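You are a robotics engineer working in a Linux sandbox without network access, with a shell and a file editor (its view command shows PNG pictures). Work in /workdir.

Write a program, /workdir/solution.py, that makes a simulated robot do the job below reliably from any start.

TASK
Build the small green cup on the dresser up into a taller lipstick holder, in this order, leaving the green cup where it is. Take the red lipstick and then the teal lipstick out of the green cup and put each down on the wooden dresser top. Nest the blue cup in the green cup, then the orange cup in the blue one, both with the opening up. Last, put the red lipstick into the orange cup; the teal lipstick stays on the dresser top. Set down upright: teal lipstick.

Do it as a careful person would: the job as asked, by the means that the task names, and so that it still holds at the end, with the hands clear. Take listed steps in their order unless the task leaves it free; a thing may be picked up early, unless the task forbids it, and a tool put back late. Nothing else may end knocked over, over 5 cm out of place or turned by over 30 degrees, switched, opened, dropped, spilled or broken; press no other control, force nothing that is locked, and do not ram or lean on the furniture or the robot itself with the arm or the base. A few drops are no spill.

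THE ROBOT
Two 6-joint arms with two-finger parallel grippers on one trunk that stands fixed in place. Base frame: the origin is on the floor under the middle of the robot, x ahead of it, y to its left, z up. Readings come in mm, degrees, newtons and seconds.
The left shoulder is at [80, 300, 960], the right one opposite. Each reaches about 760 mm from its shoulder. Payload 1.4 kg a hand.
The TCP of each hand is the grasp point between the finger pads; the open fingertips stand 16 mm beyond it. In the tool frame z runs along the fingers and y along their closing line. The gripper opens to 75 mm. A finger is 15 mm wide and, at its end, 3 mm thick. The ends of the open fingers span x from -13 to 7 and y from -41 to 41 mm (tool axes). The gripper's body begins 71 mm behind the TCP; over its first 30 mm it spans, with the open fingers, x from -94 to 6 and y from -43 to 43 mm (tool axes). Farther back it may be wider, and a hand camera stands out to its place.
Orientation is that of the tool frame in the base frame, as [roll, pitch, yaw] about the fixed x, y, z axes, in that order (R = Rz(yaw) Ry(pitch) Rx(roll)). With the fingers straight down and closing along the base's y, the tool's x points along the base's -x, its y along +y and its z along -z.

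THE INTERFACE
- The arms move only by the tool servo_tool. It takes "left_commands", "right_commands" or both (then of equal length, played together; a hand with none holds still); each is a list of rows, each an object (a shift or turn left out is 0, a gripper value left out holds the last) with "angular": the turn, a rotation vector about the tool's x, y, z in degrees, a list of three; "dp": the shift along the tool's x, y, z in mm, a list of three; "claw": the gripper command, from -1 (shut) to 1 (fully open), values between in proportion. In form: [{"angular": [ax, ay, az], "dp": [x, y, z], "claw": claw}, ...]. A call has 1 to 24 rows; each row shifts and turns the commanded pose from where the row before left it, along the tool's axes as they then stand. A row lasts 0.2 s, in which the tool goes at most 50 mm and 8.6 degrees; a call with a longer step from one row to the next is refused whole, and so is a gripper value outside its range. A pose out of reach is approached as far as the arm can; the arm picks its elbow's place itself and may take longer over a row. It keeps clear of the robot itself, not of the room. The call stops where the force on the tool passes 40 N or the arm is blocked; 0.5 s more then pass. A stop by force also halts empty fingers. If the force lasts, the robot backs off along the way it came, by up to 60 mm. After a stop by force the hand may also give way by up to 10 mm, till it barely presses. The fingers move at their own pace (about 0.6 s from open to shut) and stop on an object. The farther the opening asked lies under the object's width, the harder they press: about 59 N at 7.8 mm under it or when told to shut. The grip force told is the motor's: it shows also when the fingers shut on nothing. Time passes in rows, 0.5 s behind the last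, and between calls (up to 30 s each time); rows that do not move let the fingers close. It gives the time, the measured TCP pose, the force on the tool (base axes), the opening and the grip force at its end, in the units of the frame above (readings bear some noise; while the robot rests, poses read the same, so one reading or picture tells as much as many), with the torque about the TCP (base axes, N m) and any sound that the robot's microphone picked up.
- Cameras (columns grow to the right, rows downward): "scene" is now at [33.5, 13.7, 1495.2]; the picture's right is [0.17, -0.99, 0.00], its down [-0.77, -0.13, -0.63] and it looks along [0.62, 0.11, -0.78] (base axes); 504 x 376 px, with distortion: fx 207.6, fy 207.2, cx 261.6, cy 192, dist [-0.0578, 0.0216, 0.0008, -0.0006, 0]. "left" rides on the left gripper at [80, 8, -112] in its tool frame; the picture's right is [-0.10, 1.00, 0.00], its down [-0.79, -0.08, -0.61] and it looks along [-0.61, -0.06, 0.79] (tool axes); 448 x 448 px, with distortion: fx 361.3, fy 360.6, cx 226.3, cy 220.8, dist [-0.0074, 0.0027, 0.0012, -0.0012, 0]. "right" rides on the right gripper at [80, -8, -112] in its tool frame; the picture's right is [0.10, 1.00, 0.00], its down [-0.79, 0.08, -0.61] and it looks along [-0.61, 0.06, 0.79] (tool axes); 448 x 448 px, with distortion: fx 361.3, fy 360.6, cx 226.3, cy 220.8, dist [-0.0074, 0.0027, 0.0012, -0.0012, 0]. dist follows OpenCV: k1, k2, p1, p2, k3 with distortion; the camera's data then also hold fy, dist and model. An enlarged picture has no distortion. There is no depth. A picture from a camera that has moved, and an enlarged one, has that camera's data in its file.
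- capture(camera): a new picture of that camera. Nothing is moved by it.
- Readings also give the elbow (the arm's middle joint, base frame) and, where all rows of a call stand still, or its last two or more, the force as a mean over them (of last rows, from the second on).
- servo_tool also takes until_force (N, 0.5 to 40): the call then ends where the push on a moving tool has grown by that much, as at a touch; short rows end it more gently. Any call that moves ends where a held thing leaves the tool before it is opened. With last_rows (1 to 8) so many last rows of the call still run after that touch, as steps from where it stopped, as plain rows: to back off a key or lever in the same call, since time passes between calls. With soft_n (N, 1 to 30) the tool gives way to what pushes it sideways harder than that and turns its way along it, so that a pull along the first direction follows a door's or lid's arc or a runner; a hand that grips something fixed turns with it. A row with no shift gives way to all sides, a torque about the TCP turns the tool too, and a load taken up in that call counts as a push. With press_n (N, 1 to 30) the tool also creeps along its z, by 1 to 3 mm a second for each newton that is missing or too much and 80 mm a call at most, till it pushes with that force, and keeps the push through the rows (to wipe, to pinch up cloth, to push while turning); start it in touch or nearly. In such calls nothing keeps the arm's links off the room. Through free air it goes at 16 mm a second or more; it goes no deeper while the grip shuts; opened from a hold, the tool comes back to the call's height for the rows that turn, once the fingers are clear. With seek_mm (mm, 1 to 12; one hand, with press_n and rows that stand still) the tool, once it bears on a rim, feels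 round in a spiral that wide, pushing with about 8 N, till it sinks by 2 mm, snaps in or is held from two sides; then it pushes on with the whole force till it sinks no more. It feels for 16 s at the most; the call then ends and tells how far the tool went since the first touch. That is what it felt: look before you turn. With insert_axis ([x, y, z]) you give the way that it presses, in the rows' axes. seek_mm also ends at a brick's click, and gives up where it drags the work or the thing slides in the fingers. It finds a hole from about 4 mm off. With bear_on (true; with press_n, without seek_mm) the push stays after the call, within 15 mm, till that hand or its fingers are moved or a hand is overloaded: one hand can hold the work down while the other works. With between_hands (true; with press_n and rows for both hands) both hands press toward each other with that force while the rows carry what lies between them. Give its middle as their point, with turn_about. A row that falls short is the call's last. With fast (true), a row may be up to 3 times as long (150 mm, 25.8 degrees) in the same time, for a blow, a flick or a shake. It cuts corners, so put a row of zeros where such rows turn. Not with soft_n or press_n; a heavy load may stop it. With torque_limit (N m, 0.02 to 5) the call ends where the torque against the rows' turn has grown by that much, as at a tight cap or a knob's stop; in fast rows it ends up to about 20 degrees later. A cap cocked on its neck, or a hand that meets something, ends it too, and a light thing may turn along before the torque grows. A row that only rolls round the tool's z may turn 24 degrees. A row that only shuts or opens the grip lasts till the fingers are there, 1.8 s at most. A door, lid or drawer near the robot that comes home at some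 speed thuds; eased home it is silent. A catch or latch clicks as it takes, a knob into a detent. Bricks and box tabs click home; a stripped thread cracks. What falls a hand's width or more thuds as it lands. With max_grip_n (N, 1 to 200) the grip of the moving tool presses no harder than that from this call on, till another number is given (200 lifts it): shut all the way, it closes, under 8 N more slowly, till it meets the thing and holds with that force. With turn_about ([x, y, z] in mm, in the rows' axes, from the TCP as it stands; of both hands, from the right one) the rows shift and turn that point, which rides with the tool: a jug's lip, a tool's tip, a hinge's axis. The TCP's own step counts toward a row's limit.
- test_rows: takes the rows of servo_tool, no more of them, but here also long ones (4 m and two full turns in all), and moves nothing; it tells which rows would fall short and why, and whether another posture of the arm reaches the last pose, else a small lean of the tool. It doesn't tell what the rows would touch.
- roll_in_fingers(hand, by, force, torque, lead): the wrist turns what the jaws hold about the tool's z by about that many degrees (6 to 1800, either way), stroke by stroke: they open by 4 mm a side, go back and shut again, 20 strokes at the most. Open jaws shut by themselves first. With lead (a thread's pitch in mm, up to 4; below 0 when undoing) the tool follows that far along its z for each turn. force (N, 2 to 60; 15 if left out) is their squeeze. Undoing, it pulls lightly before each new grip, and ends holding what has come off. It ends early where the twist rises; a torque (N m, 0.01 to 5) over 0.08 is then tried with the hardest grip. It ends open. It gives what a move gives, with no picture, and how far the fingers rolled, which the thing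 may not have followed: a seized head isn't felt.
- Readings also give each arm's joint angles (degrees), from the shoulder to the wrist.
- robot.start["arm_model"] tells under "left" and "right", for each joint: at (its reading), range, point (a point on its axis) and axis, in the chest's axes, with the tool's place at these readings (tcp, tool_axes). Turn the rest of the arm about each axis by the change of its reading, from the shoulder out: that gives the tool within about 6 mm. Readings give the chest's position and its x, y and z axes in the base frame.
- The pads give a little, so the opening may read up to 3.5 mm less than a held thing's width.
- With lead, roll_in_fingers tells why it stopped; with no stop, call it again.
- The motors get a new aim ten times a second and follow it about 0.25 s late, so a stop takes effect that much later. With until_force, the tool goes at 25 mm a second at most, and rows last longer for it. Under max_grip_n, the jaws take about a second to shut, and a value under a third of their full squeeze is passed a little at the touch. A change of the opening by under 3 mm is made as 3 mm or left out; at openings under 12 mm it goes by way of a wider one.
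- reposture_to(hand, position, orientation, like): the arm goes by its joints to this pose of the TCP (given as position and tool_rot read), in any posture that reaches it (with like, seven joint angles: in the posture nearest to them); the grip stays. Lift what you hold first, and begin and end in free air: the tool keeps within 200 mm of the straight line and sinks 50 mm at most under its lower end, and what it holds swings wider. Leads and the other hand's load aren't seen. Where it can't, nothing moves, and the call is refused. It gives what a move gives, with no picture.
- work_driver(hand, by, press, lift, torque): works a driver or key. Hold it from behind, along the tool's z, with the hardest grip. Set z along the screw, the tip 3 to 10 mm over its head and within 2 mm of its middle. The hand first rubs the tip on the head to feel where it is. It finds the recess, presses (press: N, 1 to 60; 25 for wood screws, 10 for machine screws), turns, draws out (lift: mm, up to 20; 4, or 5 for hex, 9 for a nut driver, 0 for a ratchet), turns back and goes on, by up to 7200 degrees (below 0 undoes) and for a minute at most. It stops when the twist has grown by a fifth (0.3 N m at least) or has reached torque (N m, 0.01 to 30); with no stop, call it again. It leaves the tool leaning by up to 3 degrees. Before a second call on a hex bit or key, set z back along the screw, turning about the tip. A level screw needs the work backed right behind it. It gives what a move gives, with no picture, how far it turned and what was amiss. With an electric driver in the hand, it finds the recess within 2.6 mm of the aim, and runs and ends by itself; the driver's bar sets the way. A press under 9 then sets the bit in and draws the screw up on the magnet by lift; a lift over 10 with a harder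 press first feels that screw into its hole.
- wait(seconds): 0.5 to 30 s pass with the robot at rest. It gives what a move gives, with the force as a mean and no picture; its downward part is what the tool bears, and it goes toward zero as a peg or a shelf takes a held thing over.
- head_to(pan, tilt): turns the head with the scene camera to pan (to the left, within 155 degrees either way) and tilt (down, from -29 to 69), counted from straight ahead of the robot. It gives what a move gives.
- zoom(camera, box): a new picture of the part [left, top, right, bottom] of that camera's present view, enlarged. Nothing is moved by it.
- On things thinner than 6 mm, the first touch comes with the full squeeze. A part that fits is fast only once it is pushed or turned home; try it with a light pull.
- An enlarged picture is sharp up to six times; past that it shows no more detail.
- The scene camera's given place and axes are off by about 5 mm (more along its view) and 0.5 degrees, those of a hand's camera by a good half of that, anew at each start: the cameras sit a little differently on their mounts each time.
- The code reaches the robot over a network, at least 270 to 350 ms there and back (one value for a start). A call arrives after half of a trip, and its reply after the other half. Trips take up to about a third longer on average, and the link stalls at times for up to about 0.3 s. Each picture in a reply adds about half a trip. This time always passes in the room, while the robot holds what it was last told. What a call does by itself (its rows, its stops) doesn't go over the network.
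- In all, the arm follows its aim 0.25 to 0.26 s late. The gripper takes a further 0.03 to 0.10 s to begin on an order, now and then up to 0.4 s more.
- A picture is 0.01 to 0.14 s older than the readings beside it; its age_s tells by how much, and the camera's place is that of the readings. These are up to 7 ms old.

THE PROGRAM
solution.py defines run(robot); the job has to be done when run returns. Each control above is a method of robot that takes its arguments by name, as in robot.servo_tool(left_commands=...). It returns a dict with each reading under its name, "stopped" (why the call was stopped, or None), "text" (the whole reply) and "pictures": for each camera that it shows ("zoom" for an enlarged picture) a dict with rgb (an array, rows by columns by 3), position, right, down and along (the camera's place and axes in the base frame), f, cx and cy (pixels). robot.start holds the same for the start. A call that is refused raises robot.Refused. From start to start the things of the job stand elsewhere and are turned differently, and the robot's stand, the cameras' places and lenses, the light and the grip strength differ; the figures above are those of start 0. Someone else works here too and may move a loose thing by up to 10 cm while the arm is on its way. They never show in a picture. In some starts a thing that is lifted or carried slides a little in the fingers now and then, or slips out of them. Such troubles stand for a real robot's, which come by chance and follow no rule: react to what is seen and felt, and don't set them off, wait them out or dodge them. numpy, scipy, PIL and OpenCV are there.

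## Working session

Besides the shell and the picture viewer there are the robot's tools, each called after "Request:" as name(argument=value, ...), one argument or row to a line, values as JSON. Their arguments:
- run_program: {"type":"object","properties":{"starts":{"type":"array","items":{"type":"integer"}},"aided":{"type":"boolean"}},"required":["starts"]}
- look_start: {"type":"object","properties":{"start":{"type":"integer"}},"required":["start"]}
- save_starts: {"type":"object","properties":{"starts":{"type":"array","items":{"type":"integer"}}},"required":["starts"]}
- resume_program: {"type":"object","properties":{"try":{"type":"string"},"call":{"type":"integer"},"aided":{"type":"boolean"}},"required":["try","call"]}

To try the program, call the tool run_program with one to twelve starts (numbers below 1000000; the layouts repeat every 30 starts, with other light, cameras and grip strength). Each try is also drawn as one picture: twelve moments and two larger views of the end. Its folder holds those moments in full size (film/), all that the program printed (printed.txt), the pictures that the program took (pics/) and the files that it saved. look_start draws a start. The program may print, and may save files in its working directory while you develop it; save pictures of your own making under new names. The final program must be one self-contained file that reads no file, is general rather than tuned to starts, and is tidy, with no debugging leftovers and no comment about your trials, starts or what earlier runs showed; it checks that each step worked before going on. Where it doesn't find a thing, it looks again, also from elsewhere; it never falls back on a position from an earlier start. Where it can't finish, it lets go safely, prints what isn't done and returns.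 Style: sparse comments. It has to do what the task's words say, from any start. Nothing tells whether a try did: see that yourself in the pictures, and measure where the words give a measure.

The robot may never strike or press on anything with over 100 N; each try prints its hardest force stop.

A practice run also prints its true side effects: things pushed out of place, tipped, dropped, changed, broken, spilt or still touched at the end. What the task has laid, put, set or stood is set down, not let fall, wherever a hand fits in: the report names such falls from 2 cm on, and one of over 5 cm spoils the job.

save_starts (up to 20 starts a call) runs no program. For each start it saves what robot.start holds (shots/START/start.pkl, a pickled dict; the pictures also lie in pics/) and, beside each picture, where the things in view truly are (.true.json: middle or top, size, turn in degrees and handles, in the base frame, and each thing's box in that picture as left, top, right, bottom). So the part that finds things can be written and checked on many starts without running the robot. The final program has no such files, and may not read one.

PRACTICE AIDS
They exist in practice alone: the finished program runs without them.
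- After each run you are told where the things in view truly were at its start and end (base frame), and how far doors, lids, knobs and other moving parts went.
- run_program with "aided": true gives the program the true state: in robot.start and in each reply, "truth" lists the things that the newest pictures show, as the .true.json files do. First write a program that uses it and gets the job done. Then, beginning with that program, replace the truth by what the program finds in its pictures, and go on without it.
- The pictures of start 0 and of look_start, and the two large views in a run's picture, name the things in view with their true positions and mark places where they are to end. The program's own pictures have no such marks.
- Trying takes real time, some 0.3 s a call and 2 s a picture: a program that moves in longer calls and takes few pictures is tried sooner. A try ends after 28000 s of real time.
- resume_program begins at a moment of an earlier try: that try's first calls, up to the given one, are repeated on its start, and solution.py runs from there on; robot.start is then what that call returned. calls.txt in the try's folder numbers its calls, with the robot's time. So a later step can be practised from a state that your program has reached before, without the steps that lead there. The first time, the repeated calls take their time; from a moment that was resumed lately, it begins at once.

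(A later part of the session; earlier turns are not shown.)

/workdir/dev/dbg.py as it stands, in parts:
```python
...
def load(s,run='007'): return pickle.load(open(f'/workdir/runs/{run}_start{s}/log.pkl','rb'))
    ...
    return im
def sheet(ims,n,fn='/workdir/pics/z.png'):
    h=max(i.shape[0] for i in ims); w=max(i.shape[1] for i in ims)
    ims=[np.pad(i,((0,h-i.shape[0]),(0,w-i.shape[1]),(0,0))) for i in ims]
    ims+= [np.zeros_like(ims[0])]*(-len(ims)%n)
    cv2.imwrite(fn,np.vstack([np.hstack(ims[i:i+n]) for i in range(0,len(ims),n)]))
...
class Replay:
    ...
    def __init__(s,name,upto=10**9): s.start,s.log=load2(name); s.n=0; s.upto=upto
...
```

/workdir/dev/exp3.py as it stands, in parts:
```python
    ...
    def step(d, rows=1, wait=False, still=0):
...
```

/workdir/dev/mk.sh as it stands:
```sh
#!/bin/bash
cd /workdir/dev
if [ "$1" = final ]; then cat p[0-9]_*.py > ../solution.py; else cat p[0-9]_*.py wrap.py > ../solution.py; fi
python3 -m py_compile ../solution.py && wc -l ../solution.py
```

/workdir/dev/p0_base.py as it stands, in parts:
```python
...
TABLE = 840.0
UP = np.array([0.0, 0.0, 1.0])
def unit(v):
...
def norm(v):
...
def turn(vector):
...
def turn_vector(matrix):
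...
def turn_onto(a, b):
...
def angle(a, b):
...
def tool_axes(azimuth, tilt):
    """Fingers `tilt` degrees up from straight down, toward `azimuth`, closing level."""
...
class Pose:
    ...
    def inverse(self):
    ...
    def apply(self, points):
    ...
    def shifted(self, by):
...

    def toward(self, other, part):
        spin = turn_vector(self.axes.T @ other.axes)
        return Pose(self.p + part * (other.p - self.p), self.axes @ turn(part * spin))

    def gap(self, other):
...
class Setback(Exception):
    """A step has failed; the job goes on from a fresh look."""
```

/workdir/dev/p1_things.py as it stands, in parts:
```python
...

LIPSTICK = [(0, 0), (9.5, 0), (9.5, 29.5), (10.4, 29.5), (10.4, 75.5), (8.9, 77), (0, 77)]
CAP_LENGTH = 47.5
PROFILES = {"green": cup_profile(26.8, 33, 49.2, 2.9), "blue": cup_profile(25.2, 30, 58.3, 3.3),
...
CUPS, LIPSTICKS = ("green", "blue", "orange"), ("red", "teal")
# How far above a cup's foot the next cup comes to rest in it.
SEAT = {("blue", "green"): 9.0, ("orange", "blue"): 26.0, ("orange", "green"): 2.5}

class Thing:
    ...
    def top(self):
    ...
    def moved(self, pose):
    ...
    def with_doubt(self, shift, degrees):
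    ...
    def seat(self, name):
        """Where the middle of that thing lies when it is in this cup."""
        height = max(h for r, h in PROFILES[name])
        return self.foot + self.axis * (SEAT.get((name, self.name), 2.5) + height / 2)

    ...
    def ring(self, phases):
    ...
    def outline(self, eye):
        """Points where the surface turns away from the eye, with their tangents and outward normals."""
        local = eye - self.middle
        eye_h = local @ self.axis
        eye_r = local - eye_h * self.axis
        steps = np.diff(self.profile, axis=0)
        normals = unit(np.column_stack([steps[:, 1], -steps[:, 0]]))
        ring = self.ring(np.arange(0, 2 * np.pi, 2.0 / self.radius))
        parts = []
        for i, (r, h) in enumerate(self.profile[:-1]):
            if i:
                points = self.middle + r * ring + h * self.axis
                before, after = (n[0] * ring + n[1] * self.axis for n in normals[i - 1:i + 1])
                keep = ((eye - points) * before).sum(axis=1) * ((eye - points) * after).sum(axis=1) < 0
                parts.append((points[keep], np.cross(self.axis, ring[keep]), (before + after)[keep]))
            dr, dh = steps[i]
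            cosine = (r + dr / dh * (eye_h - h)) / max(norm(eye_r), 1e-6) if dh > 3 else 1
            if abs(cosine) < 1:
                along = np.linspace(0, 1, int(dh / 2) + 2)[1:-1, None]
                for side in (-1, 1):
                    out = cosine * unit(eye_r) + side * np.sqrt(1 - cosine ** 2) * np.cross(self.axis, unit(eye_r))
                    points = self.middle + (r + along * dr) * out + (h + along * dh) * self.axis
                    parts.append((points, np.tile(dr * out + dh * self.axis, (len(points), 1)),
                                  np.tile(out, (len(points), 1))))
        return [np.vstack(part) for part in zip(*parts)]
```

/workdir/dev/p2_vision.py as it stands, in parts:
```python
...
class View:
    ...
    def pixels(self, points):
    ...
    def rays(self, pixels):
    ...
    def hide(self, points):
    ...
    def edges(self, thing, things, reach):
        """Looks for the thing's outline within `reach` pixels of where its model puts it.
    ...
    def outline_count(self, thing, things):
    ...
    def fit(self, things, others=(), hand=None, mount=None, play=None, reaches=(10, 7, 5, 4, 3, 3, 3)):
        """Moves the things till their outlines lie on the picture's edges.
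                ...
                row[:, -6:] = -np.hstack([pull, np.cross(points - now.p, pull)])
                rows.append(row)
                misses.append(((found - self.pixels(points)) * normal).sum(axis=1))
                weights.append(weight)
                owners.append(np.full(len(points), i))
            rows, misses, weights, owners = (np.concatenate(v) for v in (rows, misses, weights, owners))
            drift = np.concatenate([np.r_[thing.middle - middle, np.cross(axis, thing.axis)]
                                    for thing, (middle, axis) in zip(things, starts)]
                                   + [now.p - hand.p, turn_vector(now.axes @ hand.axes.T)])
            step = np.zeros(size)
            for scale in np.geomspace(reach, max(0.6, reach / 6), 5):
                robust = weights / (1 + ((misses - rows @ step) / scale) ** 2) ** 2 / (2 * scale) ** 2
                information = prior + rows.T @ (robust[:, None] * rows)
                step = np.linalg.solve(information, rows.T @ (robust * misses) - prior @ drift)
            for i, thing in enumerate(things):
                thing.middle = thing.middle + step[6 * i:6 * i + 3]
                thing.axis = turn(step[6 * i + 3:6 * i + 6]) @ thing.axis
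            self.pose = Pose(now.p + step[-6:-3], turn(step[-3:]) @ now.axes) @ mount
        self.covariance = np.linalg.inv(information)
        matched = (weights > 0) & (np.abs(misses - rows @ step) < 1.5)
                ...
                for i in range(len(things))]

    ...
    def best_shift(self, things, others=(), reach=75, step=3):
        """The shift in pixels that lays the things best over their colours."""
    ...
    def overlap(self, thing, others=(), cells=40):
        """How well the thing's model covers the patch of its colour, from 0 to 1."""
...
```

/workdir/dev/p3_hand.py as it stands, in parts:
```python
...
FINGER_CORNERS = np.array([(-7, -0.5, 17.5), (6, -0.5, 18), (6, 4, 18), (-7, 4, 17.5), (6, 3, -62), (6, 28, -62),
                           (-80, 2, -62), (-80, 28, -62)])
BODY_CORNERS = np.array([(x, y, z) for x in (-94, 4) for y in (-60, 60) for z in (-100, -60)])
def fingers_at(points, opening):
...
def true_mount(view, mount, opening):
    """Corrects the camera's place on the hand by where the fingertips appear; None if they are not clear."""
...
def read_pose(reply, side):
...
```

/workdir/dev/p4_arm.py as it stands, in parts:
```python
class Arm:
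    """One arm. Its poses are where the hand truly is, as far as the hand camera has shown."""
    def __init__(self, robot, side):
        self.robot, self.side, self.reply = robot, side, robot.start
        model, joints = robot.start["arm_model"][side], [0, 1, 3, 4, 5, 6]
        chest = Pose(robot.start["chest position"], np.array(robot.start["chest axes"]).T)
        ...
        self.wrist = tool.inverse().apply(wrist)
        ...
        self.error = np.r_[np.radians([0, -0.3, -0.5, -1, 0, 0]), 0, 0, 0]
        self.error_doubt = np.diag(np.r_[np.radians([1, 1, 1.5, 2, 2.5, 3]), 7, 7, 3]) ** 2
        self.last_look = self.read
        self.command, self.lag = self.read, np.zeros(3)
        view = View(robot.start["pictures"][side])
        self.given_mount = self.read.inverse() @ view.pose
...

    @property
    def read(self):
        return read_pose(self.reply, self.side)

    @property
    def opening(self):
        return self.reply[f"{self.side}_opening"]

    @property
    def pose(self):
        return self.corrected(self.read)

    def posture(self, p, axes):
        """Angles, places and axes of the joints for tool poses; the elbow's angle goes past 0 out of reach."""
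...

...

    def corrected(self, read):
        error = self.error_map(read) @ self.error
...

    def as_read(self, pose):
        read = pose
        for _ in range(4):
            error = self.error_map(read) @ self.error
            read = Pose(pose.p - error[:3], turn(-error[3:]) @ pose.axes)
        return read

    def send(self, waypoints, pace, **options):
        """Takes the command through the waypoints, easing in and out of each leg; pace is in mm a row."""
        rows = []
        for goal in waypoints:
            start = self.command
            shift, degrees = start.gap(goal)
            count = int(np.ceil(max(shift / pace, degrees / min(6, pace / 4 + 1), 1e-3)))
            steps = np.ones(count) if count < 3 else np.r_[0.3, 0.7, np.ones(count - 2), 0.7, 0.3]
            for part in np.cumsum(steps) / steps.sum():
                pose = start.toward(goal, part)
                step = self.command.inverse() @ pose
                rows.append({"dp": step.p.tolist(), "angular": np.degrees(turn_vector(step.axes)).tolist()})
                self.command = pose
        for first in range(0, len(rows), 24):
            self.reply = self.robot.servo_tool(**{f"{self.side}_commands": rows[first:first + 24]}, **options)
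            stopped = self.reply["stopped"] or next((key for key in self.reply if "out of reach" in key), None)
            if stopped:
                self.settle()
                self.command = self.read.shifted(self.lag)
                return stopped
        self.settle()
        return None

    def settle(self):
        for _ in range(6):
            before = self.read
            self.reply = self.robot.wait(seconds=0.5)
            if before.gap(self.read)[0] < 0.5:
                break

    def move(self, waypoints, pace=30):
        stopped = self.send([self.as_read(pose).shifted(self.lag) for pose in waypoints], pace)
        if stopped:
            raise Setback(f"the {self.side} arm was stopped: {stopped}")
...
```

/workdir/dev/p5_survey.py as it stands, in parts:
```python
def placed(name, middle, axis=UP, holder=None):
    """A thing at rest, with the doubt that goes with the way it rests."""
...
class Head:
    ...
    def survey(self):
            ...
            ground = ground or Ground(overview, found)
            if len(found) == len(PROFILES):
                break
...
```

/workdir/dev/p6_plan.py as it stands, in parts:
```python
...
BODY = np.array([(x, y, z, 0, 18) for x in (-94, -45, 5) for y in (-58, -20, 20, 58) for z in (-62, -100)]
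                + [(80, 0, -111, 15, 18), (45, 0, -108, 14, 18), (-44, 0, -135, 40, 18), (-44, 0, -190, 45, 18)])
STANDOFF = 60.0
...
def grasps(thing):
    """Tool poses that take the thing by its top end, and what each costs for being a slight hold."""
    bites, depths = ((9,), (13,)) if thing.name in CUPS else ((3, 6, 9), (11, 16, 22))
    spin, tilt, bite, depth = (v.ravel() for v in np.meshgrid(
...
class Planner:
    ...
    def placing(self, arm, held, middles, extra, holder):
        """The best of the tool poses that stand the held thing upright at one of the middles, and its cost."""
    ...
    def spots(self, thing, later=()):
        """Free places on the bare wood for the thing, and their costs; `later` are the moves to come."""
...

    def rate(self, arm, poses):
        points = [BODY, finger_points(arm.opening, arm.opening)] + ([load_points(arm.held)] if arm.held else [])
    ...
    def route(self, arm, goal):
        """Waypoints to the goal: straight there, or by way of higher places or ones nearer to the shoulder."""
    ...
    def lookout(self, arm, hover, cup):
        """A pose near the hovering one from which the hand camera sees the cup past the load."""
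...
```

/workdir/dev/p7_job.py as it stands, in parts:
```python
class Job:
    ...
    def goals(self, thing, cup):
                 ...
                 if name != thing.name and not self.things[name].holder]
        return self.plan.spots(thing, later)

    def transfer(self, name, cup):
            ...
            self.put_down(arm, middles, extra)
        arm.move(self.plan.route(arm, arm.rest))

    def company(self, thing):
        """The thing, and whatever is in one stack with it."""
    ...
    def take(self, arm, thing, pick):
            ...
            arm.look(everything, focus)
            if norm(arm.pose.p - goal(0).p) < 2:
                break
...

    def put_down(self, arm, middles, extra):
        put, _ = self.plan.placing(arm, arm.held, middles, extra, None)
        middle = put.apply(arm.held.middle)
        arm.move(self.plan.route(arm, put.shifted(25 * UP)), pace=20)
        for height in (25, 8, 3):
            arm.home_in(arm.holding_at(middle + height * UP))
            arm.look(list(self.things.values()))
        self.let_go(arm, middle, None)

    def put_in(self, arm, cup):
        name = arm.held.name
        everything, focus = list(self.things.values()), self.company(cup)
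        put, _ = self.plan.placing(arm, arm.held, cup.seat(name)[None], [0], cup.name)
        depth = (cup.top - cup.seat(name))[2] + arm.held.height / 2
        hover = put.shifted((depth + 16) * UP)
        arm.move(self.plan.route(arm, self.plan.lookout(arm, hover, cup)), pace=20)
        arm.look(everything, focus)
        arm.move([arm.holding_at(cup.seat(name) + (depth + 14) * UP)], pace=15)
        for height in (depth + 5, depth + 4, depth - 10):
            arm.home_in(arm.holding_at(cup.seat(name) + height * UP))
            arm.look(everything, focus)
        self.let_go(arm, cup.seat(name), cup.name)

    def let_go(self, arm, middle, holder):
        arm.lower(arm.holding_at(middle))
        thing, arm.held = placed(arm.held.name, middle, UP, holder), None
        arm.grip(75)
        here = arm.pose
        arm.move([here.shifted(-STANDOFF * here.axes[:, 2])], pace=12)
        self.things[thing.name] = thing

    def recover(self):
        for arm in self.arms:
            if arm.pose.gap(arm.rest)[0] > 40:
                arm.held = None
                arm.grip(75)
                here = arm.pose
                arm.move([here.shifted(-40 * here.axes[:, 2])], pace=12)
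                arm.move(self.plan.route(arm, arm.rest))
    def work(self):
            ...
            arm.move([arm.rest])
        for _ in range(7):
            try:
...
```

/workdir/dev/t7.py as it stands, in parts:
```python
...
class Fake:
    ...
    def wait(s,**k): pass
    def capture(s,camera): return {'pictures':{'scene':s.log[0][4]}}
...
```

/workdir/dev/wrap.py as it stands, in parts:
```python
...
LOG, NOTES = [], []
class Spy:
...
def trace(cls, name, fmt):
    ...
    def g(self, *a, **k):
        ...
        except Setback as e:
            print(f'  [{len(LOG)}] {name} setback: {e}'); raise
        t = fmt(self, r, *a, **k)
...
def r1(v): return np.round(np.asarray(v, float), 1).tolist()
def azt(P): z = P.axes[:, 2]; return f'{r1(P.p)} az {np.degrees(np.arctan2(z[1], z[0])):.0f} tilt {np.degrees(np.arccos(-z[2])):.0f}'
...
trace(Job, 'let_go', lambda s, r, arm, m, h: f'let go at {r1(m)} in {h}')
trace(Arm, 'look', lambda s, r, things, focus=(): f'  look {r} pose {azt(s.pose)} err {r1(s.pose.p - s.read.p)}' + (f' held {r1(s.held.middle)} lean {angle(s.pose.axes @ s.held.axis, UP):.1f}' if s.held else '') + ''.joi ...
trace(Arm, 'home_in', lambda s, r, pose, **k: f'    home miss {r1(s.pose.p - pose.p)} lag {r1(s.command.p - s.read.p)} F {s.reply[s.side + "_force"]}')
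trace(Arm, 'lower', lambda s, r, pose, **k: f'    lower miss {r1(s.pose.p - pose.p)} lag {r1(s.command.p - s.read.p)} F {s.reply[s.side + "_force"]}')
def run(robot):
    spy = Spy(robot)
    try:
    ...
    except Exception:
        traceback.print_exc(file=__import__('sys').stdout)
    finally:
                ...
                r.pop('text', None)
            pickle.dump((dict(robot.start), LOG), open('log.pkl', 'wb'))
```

```bash
cd /workdir/dev; cat >> dbg.py <<'EOF'
import json
def pic(run,n):
    f=glob.glob(f'/workdir/runs/{run}*/pics/{n:03d}_*.png')[0]
    d=json.load(open(f[:-4]+'.json')); d['rgb']=np.ascontiguousarray(cv2.imread(f)[...,::-1]); return d
EOF
cat > t13.py <<'EOF'
import dbg
from dbg import *
st=pickle.load(open('/workdir/shots/21/start.pkl','rb'))
class R: start=st
a=Arm(R,'left')
G=Thing.__init__.__globals__
def view(n,op):
    v=View(pic('008',n)); v.pose=a.mount
    for c in [*fingers_at(FINGER_CORNERS,op),BODY_CORNERS]: v.hide(c)
    return v
S=[(32,'red',45),(64,'red',45),(67,'red',45),(73,'red',45),(137,'teal',50),(145,'teal',50),(154,'teal',50),(164,'teal',50)]
V={n:view(n,20.1) for n,_,_ in S}
for L in (72,73,74,75,76):
  for rb in (10.0,10.4):
    G['PROFILES']['red']=G['PROFILES']['teal']=[(0,0),(rb-0.6,0),(rb,0.8),(10.4,L-1.5),(8.9,L),(0,L)]
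    out=[];res=[]
    for n,name,tilt in S:
        v=V[n]; v.pose=a.mount
        ax=tool_axes(0,tilt).T@UP
        t=Thing(name,[22,0,29 if name=='red' else 26],ax).with_doubt([6,1,6],[2,8,2])
        (sh,c),=v.fit([t],reaches=(12,9,7,5,4,3,3,3))
        p,nn,f,w=v.edges(t,[t],3); m=np.abs(((f-v.pixels(p))*nn).sum(1)); res.append((np.minimum(m,1.5)*w).sum()/w.sum())
        out.append(f'{sh:.2f} {np.degrees(np.arctan2(-t.axis[0],-t.axis[2])):.1f} ({t.top[0]:.1f},{t.top[2]:.1f})')
    print(L,rb,round(np.mean(res),3),' | '.join(out))
im=np.hstack([cv2.resize(V[n].rgb[::-1,::-1,::-1][190:430,170:290],None,fx=4,fy=4,interpolation=cv2.INTER_CUBIC) for n in (32,137,164)])
cv2.imwrite('/workdir/pics/z.png',im)
EOF
python3 t13.py
```

```text
72 10.0 0.319 0.87 45.3 (-3.2,2.5) | 0.63 46.1 (-3.9,3.5) | 0.60 46.8 (-3.9,3.5) | 0.52 47.9 (-3.2,5.3) | 0.70 51.6 (-6.7,0.3) | 0.60 51.0 (-7.2,0.9) | 0.59 51.1 (-6.9,0.6) | 0.69 55.7 (-7.5,2.4)
72 10.4 0.273 0.87 45.5 (-4.0,3.7) | 0.63 45.2 (-4.7,4.8) | 0.61 45.9 (-4.8,4.9) | 0.52 46.3 (-3.8,6.5) | 0.67 51.0 (-7.9,1.8) | 0.64 50.9 (-8.7,2.8) | 0.63 51.0 (-8.4,2.4) | 0.60 51.0 (-8.4,2.4)
73 10.0 0.311 0.88 43.5 (-2.7,2.2) | 0.60 46.7 (-4.1,3.6) | 0.59 47.1 (-4.1,3.7) | 0.51 48.2 (-3.4,5.4) | 0.75 51.9 (-6.3,0.1) | 0.61 50.8 (-7.2,1.0) | 0.59 50.9 (-6.9,0.6) | 0.70 53.9 (-7.3,1.8)
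73 10.4 0.286 0.88 44.0 (-3.8,3.6) | 0.66 45.1 (-4.7,4.8) | 0.59 45.9 (-4.8,4.9) | 0.53 46.7 (-4.0,6.6) | 0.68 50.3 (-7.5,1.2) | 0.62 51.2 (-8.7,2.8) | 0.59 50.8 (-8.4,2.4) | 0.68 55.5 (-8.8,4.0)
74 10.0 0.331 0.86 41.2 (-1.7,1.3) | 0.62 46.4 (-4.0,3.6) | 0.58 47.0 (-4.0,3.6) | 0.51 48.0 (-3.3,5.3) | 0.72 50.2 (-6.2,-0.4) | 0.60 51.7 (-7.6,1.3) | 0.65 51.7 (-7.1,1.0) | 0.69 51.7 (-7.0,0.8)
74 10.4 0.286 0.88 42.0 (-3.0,2.8) | 0.61 45.4 (-4.8,4.9) | 0.60 46.0 (-4.9,4.9) | 0.53 46.0 (-4.9,5.0) | 0.75 51.9 (-7.7,1.8) | 0.64 51.3 (-8.7,2.9) | 0.61 50.9 (-8.4,2.4) | 0.70 53.6 (-8.7,3.3)
75 10.0 0.304 0.70 47.3 (-3.6,2.7) | 0.59 46.7 (-4.1,3.7) | 0.59 47.2 (-4.2,3.7) | 0.51 47.5 (-4.3,3.9) | 0.71 50.6 (-7.4,1.3) | 0.61 50.9 (-7.3,1.0) | 0.67 50.6 (-7.2,1.0) | 0.71 50.4 (-7.2,1.0)
75 10.4 0.29 0.86 40.3 (-2.3,2.2) | 0.62 45.2 (-4.7,4.8) | 0.57 46.1 (-4.9,4.9) | 0.51 46.7 (-4.0,6.6) | 0.73 50.8 (-7.9,1.9) | 0.62 50.9 (-8.7,2.7) | 0.65 51.5 (-8.4,2.5) | 0.71 51.7 (-8.4,2.7)
76 10.0 0.301 0.70 47.4 (-3.7,2.8) | 0.60 46.5 (-4.1,3.7) | 0.57 47.1 (-4.2,3.7) | 0.50 48.1 (-3.3,5.4) | 0.66 50.5 (-6.2,-0.3) | 0.60 51.1 (-7.2,1.0) | 0.57 50.9 (-7.0,0.6) | 0.70 48.0 (-6.6,0.7)
76 10.4 0.314 0.79 39.2 (-1.8,1.6) | 0.60 45.5 (-4.9,4.9) | 0.59 46.2 (-4.9,4.9) | 0.50 46.7 (-4.0,6.5) | 0.62 50.2 (-7.5,1.2) | 0.62 51.3 (-8.8,2.8) | 0.65 50.5 (-8.6,2.7) | 0.71 50.0 (-8.3,2.4)
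```

View /workdir/pics/z.png

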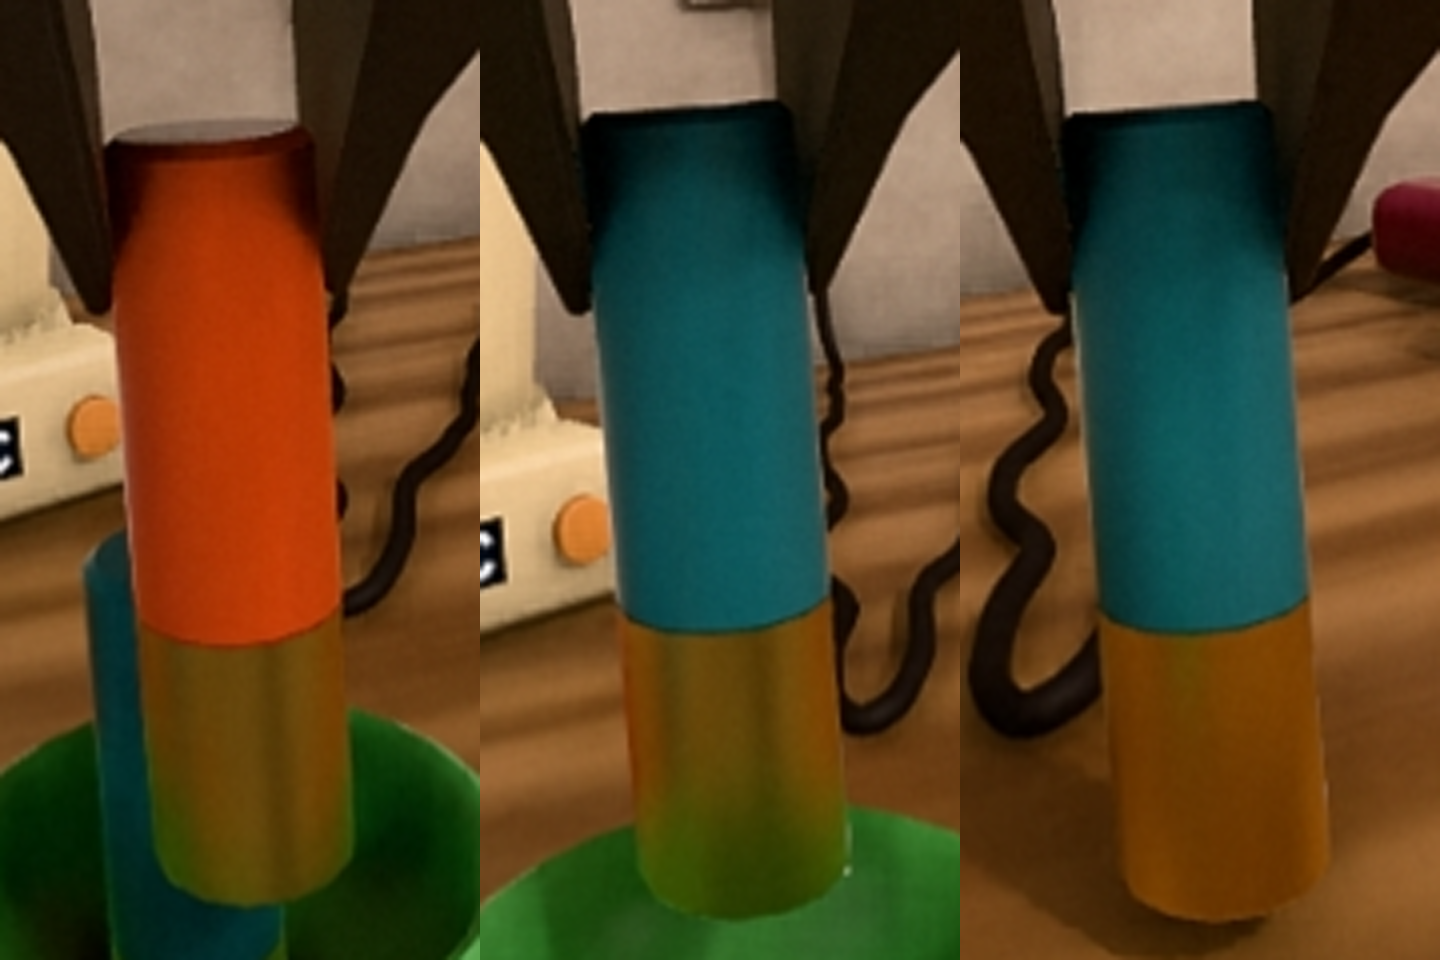

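```bash
cd /workdir/dev; python3 - <<'EOF'
s=open('p1_things.py').read()
s=s.replace('''        parts = []
        for i, (r, h) in enumerate''','''        parts = []
        if self.name in LIPSTICKS:
            seam = self.ring(np.arange(0, 2 * np.pi, 1.2 / self.radius))
            seam = seam[seam @ unit(eye_r) > 0.4]
            parts.append((self.top - CAP_LENGTH * self.axis + (self.radius + 0.3) * seam, np.cross(self.axis, seam),
                          np.tile(-self.axis, (len(seam), 1))))
        for i, (r, h) in enumerate''')
s=s.replace('"""Points where the surface turns away from the eye, with their tangents and outward normals."""','"""Points where the surface turns away from the eye or a cap ends, with tangents and outward normals."""')
open('p1_things.py','w').write(s)
s=open('t13.py').read()
s=s.replace('for L in (72,73,74,75,76):','for L in (73,74,75):').replace('for rb in (10.0,10.4):','for cap in (46.5,47,47.5,48):\n    rb=10.4; G["CAP_LENGTH"]=cap').replace('print(L,rb,','print(L,cap,')
open('t13.py','w').write(s)
EOF
python3 t13.py
```

```text
73 46.5 0.358 0.90 47.0 (-6.0,5.5) | 0.70 46.1 (-5.9,5.9) | 0.68 47.2 (-6.2,6.1) | 0.65 46.9 (-6.0,5.9) | 0.76 47.1 (-4.9,-1.0) | 0.68 46.7 (-4.8,-1.1) | 0.66 46.5 (-4.7,-1.1) | 0.73 49.4 (-5.3,-1.1)
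73 47 0.365 0.92 48.6 (-7.0,6.4) | 0.70 47.7 (-7.0,6.9) | 0.72 48.4 (-7.1,6.8) | 0.67 48.0 (-6.9,6.4) | 0.75 48.1 (-5.9,-0.1) | 0.68 47.3 (-5.7,-0.1) | 0.68 47.4 (-5.7,-0.1) | 0.75 52.5 (-6.9,1.0)
73 47.5 0.332 0.90 50.2 (-8.1,7.4) | 0.73 49.1 (-8.0,7.5) | 0.66 47.5 (-7.1,6.0) | 0.57 44.7 (-5.6,3.3) | 0.75 49.5 (-6.9,0.9) | 0.71 48.4 (-6.7,0.9) | 0.68 48.5 (-6.7,0.9) | 0.69 48.3 (-6.7,0.9)
73 48 0.266 0.87 51.9 (-9.1,8.5) | 0.64 43.4 (-5.6,2.6) | 0.62 44.5 (-6.0,2.8) | 0.56 44.9 (-6.1,3.1) | 0.75 50.6 (-7.9,1.9) | 0.70 49.3 (-7.7,1.8) | 0.68 49.6 (-7.7,1.8) | 0.69 49.6 (-7.7,1.9)
74 46.5 0.349 0.88 44.8 (-5.2,4.7) | 0.71 45.5 (-5.7,5.7) | 0.68 47.4 (-6.2,6.2) | 0.63 46.8 (-6.0,5.8) | 0.80 47.8 (-5.0,-1.0) | 0.66 46.7 (-4.8,-1.1) | 0.69 47.2 (-4.9,-1.1) | 0.74 48.1 (-5.1,-1.0)
74 47 0.347 0.88 46.2 (-6.2,5.4) | 0.70 47.5 (-7.0,6.8) | 0.70 48.6 (-7.2,6.9) | 0.60 45.6 (-5.9,4.9) | 0.79 49.3 (-6.1,-0.0) | 0.67 47.5 (-5.7,-0.1) | 0.68 47.5 (-5.7,-0.1) | 0.73 49.7 (-6.1,-0.1)
74 47.5 0.34 0.83 47.3 (-7.0,5.5) | 0.73 48.5 (-7.8,7.4) | 0.65 47.0 (-7.0,5.8) | 0.56 44.8 (-5.7,3.3) | 0.79 50.5 (-7.1,0.9) | 0.69 48.7 (-6.7,0.8) | 0.67 48.6 (-6.7,0.9) | 0.76 51.8 (-7.5,1.6)
74 48 0.302 0.81 47.4 (-6.7,3.2) | 0.75 50.0 (-8.8,8.2) | 0.60 44.6 (-5.9,2.7) | 0.54 44.8 (-6.1,3.1) | 0.72 50.8 (-7.9,1.9) | 0.71 49.6 (-7.7,1.8) | 0.68 49.7 (-7.7,1.8) | 0.73 53.1 (-8.7,3.2)
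75 46.5 0.359 0.85 42.6 (-4.3,3.4) | 0.69 46.1 (-5.9,5.9) | 0.68 47.2 (-6.2,6.0) | 0.63 46.7 (-6.0,5.8) | 0.80 46.0 (-4.6,-1.1) | 0.66 46.3 (-4.7,-1.1) | 0.70 46.2 (-4.7,-1.1) | 0.73 46.1 (-4.6,-1.1)
75 47 0.327 0.81 42.5 (-4.0,1.0) | 0.69 47.7 (-7.0,6.8) | 0.70 48.1 (-7.0,6.6) | 0.58 45.9 (-6.0,5.0) | 0.82 47.5 (-5.7,-0.1) | 0.69 47.5 (-5.7,-0.1) | 0.71 47.7 (-5.8,-0.1) | 0.76 47.7 (-5.8,-0.1)
75 47.5 0.286 0.81 43.7 (-4.9,1.6) | 0.72 49.0 (-7.9,7.5) | 0.62 44.8 (-5.6,3.1) | 0.57 44.5 (-5.5,3.1) | 0.80 49.1 (-6.9,0.9) | 0.71 48.4 (-6.7,0.8) | 0.73 49.1 (-6.8,0.9) | 0.76 49.3 (-6.9,0.9)
75 48 0.244 0.81 44.9 (-5.8,1.9) | 0.63 43.5 (-5.6,2.5) | 0.60 44.7 (-6.0,2.8) | 0.57 45.3 (-6.2,3.2) | 0.80 50.7 (-7.9,1.9) | 0.70 49.4 (-7.7,1.8) | 0.72 50.5 (-7.9,1.9) | 0.76 51.1 (-8.1,2.1)
```

```bash
cd /workdir/dev; python3 - <<'EOF'
s=open('p1_things.py').read()
s=s.replace('''LIPSTICK = [(0, 0), (9.5, 0), (9.5, 29.5), (10.4, 29.5), (10.4, 75.5), (8.9, 77), (0, 77)]
CAP_LENGTH = 47.5''','''LIPSTICK = [(0, 0), (9.8, 0), (10.4, 0.8), (10.4, 73.5), (8.9, 75), (0, 75)]
CAP_LENGTH = 48.0''')
s=s.replace('''SEAT = {("blue", "green"): 9.0, ("orange", "blue"): 26.0, ("orange", "green"): 2.5}''','''SEAT = {("blue", "green"): 24.5, ("orange", "blue"): 42.0, ("orange", "green"): 6.0}
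FLOOR = 6.0''')
s=s.replace("SEAT.get((name, self.name), 2.5)","SEAT.get((name, self.name), FLOOR)")
s=s.replace('''    def toward(self, other, part):''','''    def displaced(self, twist):
        return Pose(self.p + twist[:3], turn(twist[3:]) @ self.axes)

    def twist_to(self, other):
        return np.r_[other.p - self.p, turn_vector(other.axes @ self.axes.T)]

    def toward(self, other, part):''') if 'def toward' in s else s
open('p1_things.py','w').write(s)

s=open('p0_base.py').read()
s=s.replace('''    def toward(self, other, part):''','''    def displaced(self, twist):
        return Pose(self.p + twist[:3], turn(twist[3:]) @ self.axes)

    def twist_to(self, other):
        return np.r_[other.p - self.p, turn_vector(other.axes @ self.axes.T)]

    def toward(self, other, part):''')
open('p0_base.py','w').write(s)

s=open('p2_vision.py').read()
s=s.replace('''                                   + [now.p - hand.p, turn_vector(now.axes @ hand.axes.T)])''','''                                   + [hand.twist_to(now)])''')
s=s.replace('''Pose(now.p + step[-6:-3], turn(step[-3:]) @ now.axes) @ mount''','''now.displaced(step[-6:]) @ mount''')
open('p2_vision.py','w').write(s)

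s=open('p4_arm.py').read()
a=s.index('    def corrected(self, read):'); 
head=s[:a]
head=head.replace('''        self.robot, self.side, self.reply = robot, side, robot.start
''','''        self.robot, self.side = robot, side
        self.note(robot.start)
''')
head=head.replace('''        self.error_doubt = np.diag(np.r_[np.radians([1, 1, 1.5, 2, 2.5, 3]), 7, 7, 3]) ** 2
        self.last_look = self.read
        self.command, self.lag = self.read, np.zeros(3)
''','''        self.error_doubt, self.last_look = ERROR_DOUBT, self.read
        # Each joint trails its command by its sag, and by its friction in the sense of its last motion (degrees).
        self.sag, self.friction, self.sense = np.zeros(6), np.array([0.2, 0.8, 0.6, 0.6, 0.35, 0.3]), np.zeros(6)
        self.command = self.read
''')
head=head.replace('''    @property
    def read(self):
        return read_pose(self.reply, self.side)

    @property
    def opening(self):
        return self.reply[f"{self.side}_opening"]

    @property
    def pose(self):
        return self.corrected(self.read)
''','''    def note(self, reply):
        self.read, self.opening = read_pose(reply, self.side), reply[f"{self.side}_opening"]

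    @property
    def pose(self):
        return self.read.displaced(self.error_map(self.read) @ self.error)
''')
head='''ERROR_DOUBT = np.diag(np.r_[np.radians([1, 1, 1.5, 2, 2.5, 3]), 7, 7, 3]) ** 2


'''+head
s=head+'''    def as_read(self, pose):
        read = pose
        for _ in range(4):
            read = pose.displaced(-self.error_map(read) @ self.error)
        return read

    def angles(self, pose):
        return self.posture(pose.p, pose.axes)[0]

    def command_for(self, read):
        return read.displaced(self.error_map(read)[:, :6] @ np.radians(self.sag + self.friction * self.sense))

    def move(self, waypoints, pace=25, learn=True):
        """Takes the hand through the waypoints, easing in and out of each leg; pace is in mm a row."""
        rows, pose = [], self.read
        for goal in map(self.as_read, waypoints):
            start = pose
            shift, degrees = start.gap(goal)
            count = int(np.ceil(max(shift / pace, degrees / min(6, pace / 4 + 1), 1e-3)))
            steps = np.ones(count) if count < 3 else np.r_[0.3, 0.7, np.ones(count - 2), 0.7, 0.3]
            for part in np.cumsum(steps) / steps.sum():
                before, pose = self.angles(pose), start.toward(goal, part)
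                self.sense = np.clip(self.sense + (self.angles(pose) - before) / 0.12, -1, 1)
                rows += self.rows_to(self.command_for(pose))
        for first in range(0, len(rows), 24):
            reply = self.robot.servo_tool(**{f"{self.side}_commands": rows[first:first + 24]})
            self.note(reply)
            stopped = reply["stopped"] or next((key for key in reply if "out of reach" in key), None)
            if stopped:
                self.note(self.robot.wait(seconds=0.5))
                self.command = self.command_for(self.read)
                raise Setback(f"the {self.side} arm was stopped ({stopped})")
        if learn:
            miss = np.clip(self.angles(pose) - self.angles(self.read), -1, 1) * self.sense ** 2
            self.sag = np.clip(self.sag + 0.25 * miss, -2, 2)
            self.friction = np.clip(self.friction + 0.25 * miss * self.sense, 0.05, 2)

    def rows_to(self, command):
        start, rows = self.command, []
        shift, degrees = start.gap(command)
        count = int(max(shift / 48, degrees / 8.3)) + 1
        for i in range(count):
            pose = start.toward(command, (i + 1) / count)
            step, self.command = self.command.inverse() @ pose, pose
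            rows.append({"dp": step.p.tolist(), "angular": np.degrees(turn_vector(step.axes)).tolist()})
        return rows

    def miss(self, pose):
        """How far the hand is off the pose, in mm; its height counts for less, its turn for 1 mm a degree."""
        return max(norm((pose.p - self.pose.p) * [1, 1, 0.6]), pose.gap(self.pose)[1])

    def home_in(self, pose, pace=10):
        for attempt in range(4):
            if self.miss(pose) > 1.2 + 0.25 * attempt:
                self.move([pose], pace)

    def lower(self, depth):
        """Sinks in small steps, that far at most, till the load bears on something and the joints stall."""
        start = self.pose
        heights = [start.p[2]]
        for way in np.arange(2.5, depth + 2.5, 2.5):
            self.move([start.shifted(-way * UP)], learn=False)
            heights.append(self.pose.p[2])
            if len(heights) > 2 and heights[-3] - heights[-1] < 2.2 and heights[-1] > start.p[2] - way + 3:
                self.move([self.pose], learn=False)
                return True
        return False

    def holding_at(self, middle):
        """The pose, turned as little as may be, in which the held thing stands upright with its middle there."""
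        axes = self.pose.axes
        axes = turn_onto(axes @ self.held.axis, UP) @ axes
        return Pose(middle - axes @ self.held.middle, axes)

    def grip(self, opening, **options):
        rows = [{"claw": float(np.clip(opening / 37.5 - 1, -1, 1))}]
        self.note(self.robot.servo_tool(**{f"{self.side}_commands": rows}, **options))

    def view(self):
        """A picture of the hand camera, placed in tool axes, with the hand itself masked."""
        view = View(self.robot.capture(camera=self.side)["pictures"][self.side])
        self.read = view.pose @ self.given_mount.inverse()
        if self.mount is None and self.opening > 70:
            self.mount = true_mount(view, self.given_mount, self.opening)
        view.pose = self.mount or self.given_mount
        for corners in [*fingers_at(FINGER_CORNERS, self.opening), BODY_CORNERS]:
            view.hide(corners)
        return view

    def look(self, things, focus=()):
        """Learns from a picture where the hand and what it holds truly are. Fails if the focus is not seen."""
        view = self.view()
        hand, mount = self.pose, view.pose
        if self.held:
            self.find_held(view, [thing.moved(hand.inverse()) for thing in things])
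        shift, degrees = self.read.gap(self.last_look)
        loosen = min(0.25 + shift / 400 + degrees / 60, 1.0)
        error_doubt = self.error_doubt + np.diag(np.r_[np.radians([0.4, 0.4, 0.5, 1, 1, 1]), 2, 2, 2] * loosen) ** 2
        error_map = self.error_map(self.read)
        play = error_map @ error_doubt @ error_map.T

        def besides(group):
            load = [self.held.moved(view.pose @ mount.inverse())] if self.held else []
            return [thing for thing in things if thing.name not in {t.name for t in group}] + load

        def fit(group, reaches):
            return view.fit(group, besides(group), hand, mount, play, reaches)

        view.pose = hand @ mount
        in_sight = [thing for thing in things if view.outline_count(thing, besides([])) > 25]
        main = [thing for thing in in_sight if thing in focus] if focus else in_sight[:1]
        if not main:
            return False
        pixel = view.pixels(main[0].middle)
        blur = view.f[0] * np.sqrt(np.trace(play[:3, :3])) / norm(main[0].middle - view.pose.p)
        shift = view.best_shift(main, besides(main), reach=float(np.clip(4 * blur, 24, 90)))
        depth = view.pose.inverse().apply(main[0].middle)[2]
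        view.pose = view.pose.shifted((view.rays(pixel) - view.rays(pixel + shift)) * depth)
        group = [copy.copy(thing) for thing in main]
        matches = fit(group, (12, 9, 7, 5, 4, 3, 3))
        scores = [0.6 * share + 0.4 * view.overlap(thing, besides(group) + [t for t in group if t is not thing])
                  for thing, (share, _) in zip(group, matches)]
        twist = hand.twist_to(view.pose @ mount.inverse())
        self.last = scores, twist @ np.linalg.solve(play, twist)
        if min(scores) < 0.35 or max(scores) < 0.5 or twist @ np.linalg.solve(play, twist) > 40:
            if focus:
                raise Setback(f"the {focus[0].name} one is not where it was")
            return False
        rest = [copy.copy(thing) for thing in in_sight if thing not in main]
        if rest:
            before = view.pose, view.covariance
            wider = [copy.copy(thing) for thing in group] + rest
            more = fit(wider, (20, 14, 9, 6, 4, 3, 3))
            if min(share for share, _ in more[len(main):]) > 0.4 and more[0][0] > matches[0][0] - 0.1:
                group = wider
            else:
                view.pose, view.covariance = before
        for thing, fitted in zip(main, group):
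            thing.middle, thing.axis = fitted.middle, fitted.axis
        gain = error_doubt @ error_map.T @ np.linalg.inv(play)
        self.error = self.error + gain @ hand.twist_to(view.pose @ mount.inverse())
        self.error_doubt = error_doubt - gain @ (play - view.covariance[-6:, -6:]) @ gain.T
        self.last_look = self.read
        return True

    def find_held(self, view, others):
        """Takes the held thing to be where it was in the fingers, unless the picture shows that it has slid."""
        steady, slid = self.held.with_doubt([0.7, 0.5, 0.7], 0.5), self.held.with_doubt([6, 1, 6], [2, 8, 2])
        pixel, depth = view.pixels(slid.middle), view.pose.inverse().apply(slid.middle)[2]
        shift = view.best_shift([slid], others, reach=40, step=2)
        slid.middle = slid.middle + (view.rays(pixel + shift) - view.rays(pixel)) * depth * [1, 0, 1]
        (steady_share, _), = view.fit([steady], others, reaches=(5, 4, 3, 3))
        (slid_share, _), = view.fit([slid], others, reaches=(16, 12, 9, 7, 5, 4, 3, 3))
        self.last_held = steady_share, slid_share, angle(steady.axis, slid.axis), norm(steady.middle - slid.middle)
        if max(steady_share, slid_share) < 0.3:
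            raise Setback(f"the {steady.name} one is not seen in the hand")
        self.held = slid if slid_share > steady_share + 0.12 else steady


'''
open('p4_arm.py','w').write(s)

s=open('p6_plan.py').read()
s=s.replace("[(80, 0, -111, 15, 18), (45, 0, -108, 14, 18),","[(80, 0, -111, 15, 26), (45, 0, -108, 14, 22),")
s=s.replace("((9,), (13,)) if thing.name in CUPS","((9,), (12, 16, 20)) if thing.name in CUPS")
s=s.replace('''    def rate(self, arm, poses):''','''    def shadow(self, eye):
        """Points that the finished stack will hide from the head camera."""
        corners = np.vstack([self.things["green"].corners(6) + height * UP for height in (0, 70)])
        points = np.vstack([corners + way * unit(corners - eye) for way in range(0, 200, 25)])
        return points[points[:, 2] > TABLE]

    def rate(self, arm, poses):''')
open('p6_plan.py','w').write(s)

s=open('p7_job.py').read()
s=s.replace("return self.plan.spots(thing, later)","return self.plan.spots(thing, later + [self.plan.shadow(self.head.wide.pose.p)])")
s=s.replace('''            if norm(arm.pose.p - goal(0).p) < 2:''','''            if arm.miss(goal(0)) < 2:''')
a=s.index('    def put_down'); b=s.index('    def recover')
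s=s[:a]+'''    def put_down(self, arm, middles, extra):
        put, _ = self.plan.placing(arm, arm.held, middles, extra, None)
        middle = put.apply(arm.held.middle)
        arm.move(self.plan.route(arm, put.shifted(30 * UP)), pace=20)
        arm.look(list(self.things.values()))
        arm.move([arm.holding_at(middle + 9 * UP)], pace=8)
        arm.look(list(self.things.values()))
        self.let_go(arm, middle, None)

    def put_in(self, arm, cup):
        name = arm.held.name
        everything, focus = list(self.things.values()), self.company(cup)
        put, _ = self.plan.placing(arm, arm.held, cup.seat(name)[None], [0], cup.name)
        depth = (cup.top - cup.seat(name))[2] + arm.held.height / 2
        hover = put.shifted((depth + 18) * UP)
        arm.move(self.plan.route(arm, self.plan.lookout(arm, hover, cup)), pace=20)
        if not arm.look(everything, focus):
            raise Setback(f"the {cup.name} one is out of the hand camera's sight")
        put, _ = self.plan.placing(arm, arm.held, cup.seat(name)[None], [0], cup.name)
        arm.move([put.shifted((depth + 18) * UP)], pace=15)
        for _ in range(4):
            arm.home_in(arm.holding_at(cup.seat(name) + (depth + 7) * UP))
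            arm.look(everything, focus)
            if arm.miss(arm.holding_at(cup.seat(name) + (depth + 7) * UP)) < (2 if name in CUPS else 4):
                break
        arm.move([arm.holding_at(cup.seat(name) + 7 * UP)], pace=5)
        arm.look(everything, focus)
        self.let_go(arm, cup.seat(name), cup.name)

    def let_go(self, arm, middle, holder):
        arm.lower(arm.pose.apply(arm.held.middle)[2] - middle[2] + 14)
        thing, arm.held = placed(arm.held.name, middle, UP, holder), None
        arm.grip(75)
        here = arm.pose
        arm.move([here.shifted(-STANDOFF * here.axes[:, 2])], pace=12)
        self.things[thing.name] = thing

'''+s[b:]
s=s.replace("arm.move(self.plan.route(arm, arm.rest))","arm.move(self.plan.route(arm, arm.rest), pace=35)")
s=s.replace("for _ in range(7):","for _ in range(9):")
open('p7_job.py','w').write(s)

s=open('wrap.py').read()
a=s.index("trace(Arm, 'look'"); b=s.index('def run(robot)')
s=s[:a]+'''SPY = [None]
def true_of(name):
    T = SPY[0].truth or []
    c = [t for t in T if t['name'] == ('dosing cup' if name == 'blue' else 'stacking cup' if name in CUPS else 'lid')]
    return c
def held_text(s):
    if not s.held: return ''
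    h = s.held.moved(s.pose); t = f' held {r1(s.held.middle)} lean {h.lean:.1f} {np.round(s.last_held, 2).tolist()}'
    c = true_of(h.name); m = h.middle if h.name in CUPS else h.top - 24 * h.axis
    if c:
        k = min(c, key=lambda k: norm(k['centre'] - m)); t += f" TRUE-est {r1(k['centre'] - m)} tilt {k['tilt']}"
    return t
trace(Arm, 'look', lambda s, r, things, focus=(): f'  look {r} {azt(s.pose)} err {r1(s.pose.p - s.read.p)}' + (f' sc {np.round(s.last[0], 2).tolist()} chi {s.last[1]:.0f}' if r else '') + held_text(s))
trace(Arm, 'move', lambda s, r, w, pace=0, learn=True: learn and f'    move {len(w)} miss {r1(s.pose.p - w[-1].p)} {s.pose.gap(w[-1])[1]:.1f}')
_lower = Arm.lower
def lower(s, depth):
    n = len(LOG); z = s.pose.p[2]; dz = z - s.read.p[2]
    r = _lower(s, depth)
    print(f'[{len(LOG)}]     lower {r} of {depth:.1f}:', r1([l[2][s.side + '_position'][2] + dz - z for l in LOG[n:]]), 'middle', r1(s.pose.apply(s.held.middle)))
    return r
Arm.lower = lower
'''+s[b:]
s=s.replace("spy = Spy(robot)","spy = SPY[0] = Spy(robot)")
s=s.replace("print(f'  [{len(LOG)}] {name} setback: {e}')","print(f'  [{len(LOG)}] {name} setback: {e}', getattr(self, 'last', '') if name == 'look' else '')")
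# keep the reply short: full trace goes to a file
s=s.replace("def run(robot):","""_print = print
TRACE = []
def print(*a, **k):
    TRACE.append(' '.join(map(str, a)))
    if type(SPY[0]._r).__name__ == 'Replay' or not TRACE[-1].lstrip().startswith('['): _print(*a)
def run(robot):""")
s=s.replace("""        traceback.print_exc(file=__import__('sys').stdout)""","""        print(traceback.format_exc())""")
s=s.replace("""            pickle.dump(""","""            open('trace.txt', 'w').write('\\n'.join(TRACE) + '\\n')
            pickle.dump(""")
open('wrap.py','w').write(s)
EOF
./mk.sh
```

```text
1264 ../solution.py
```

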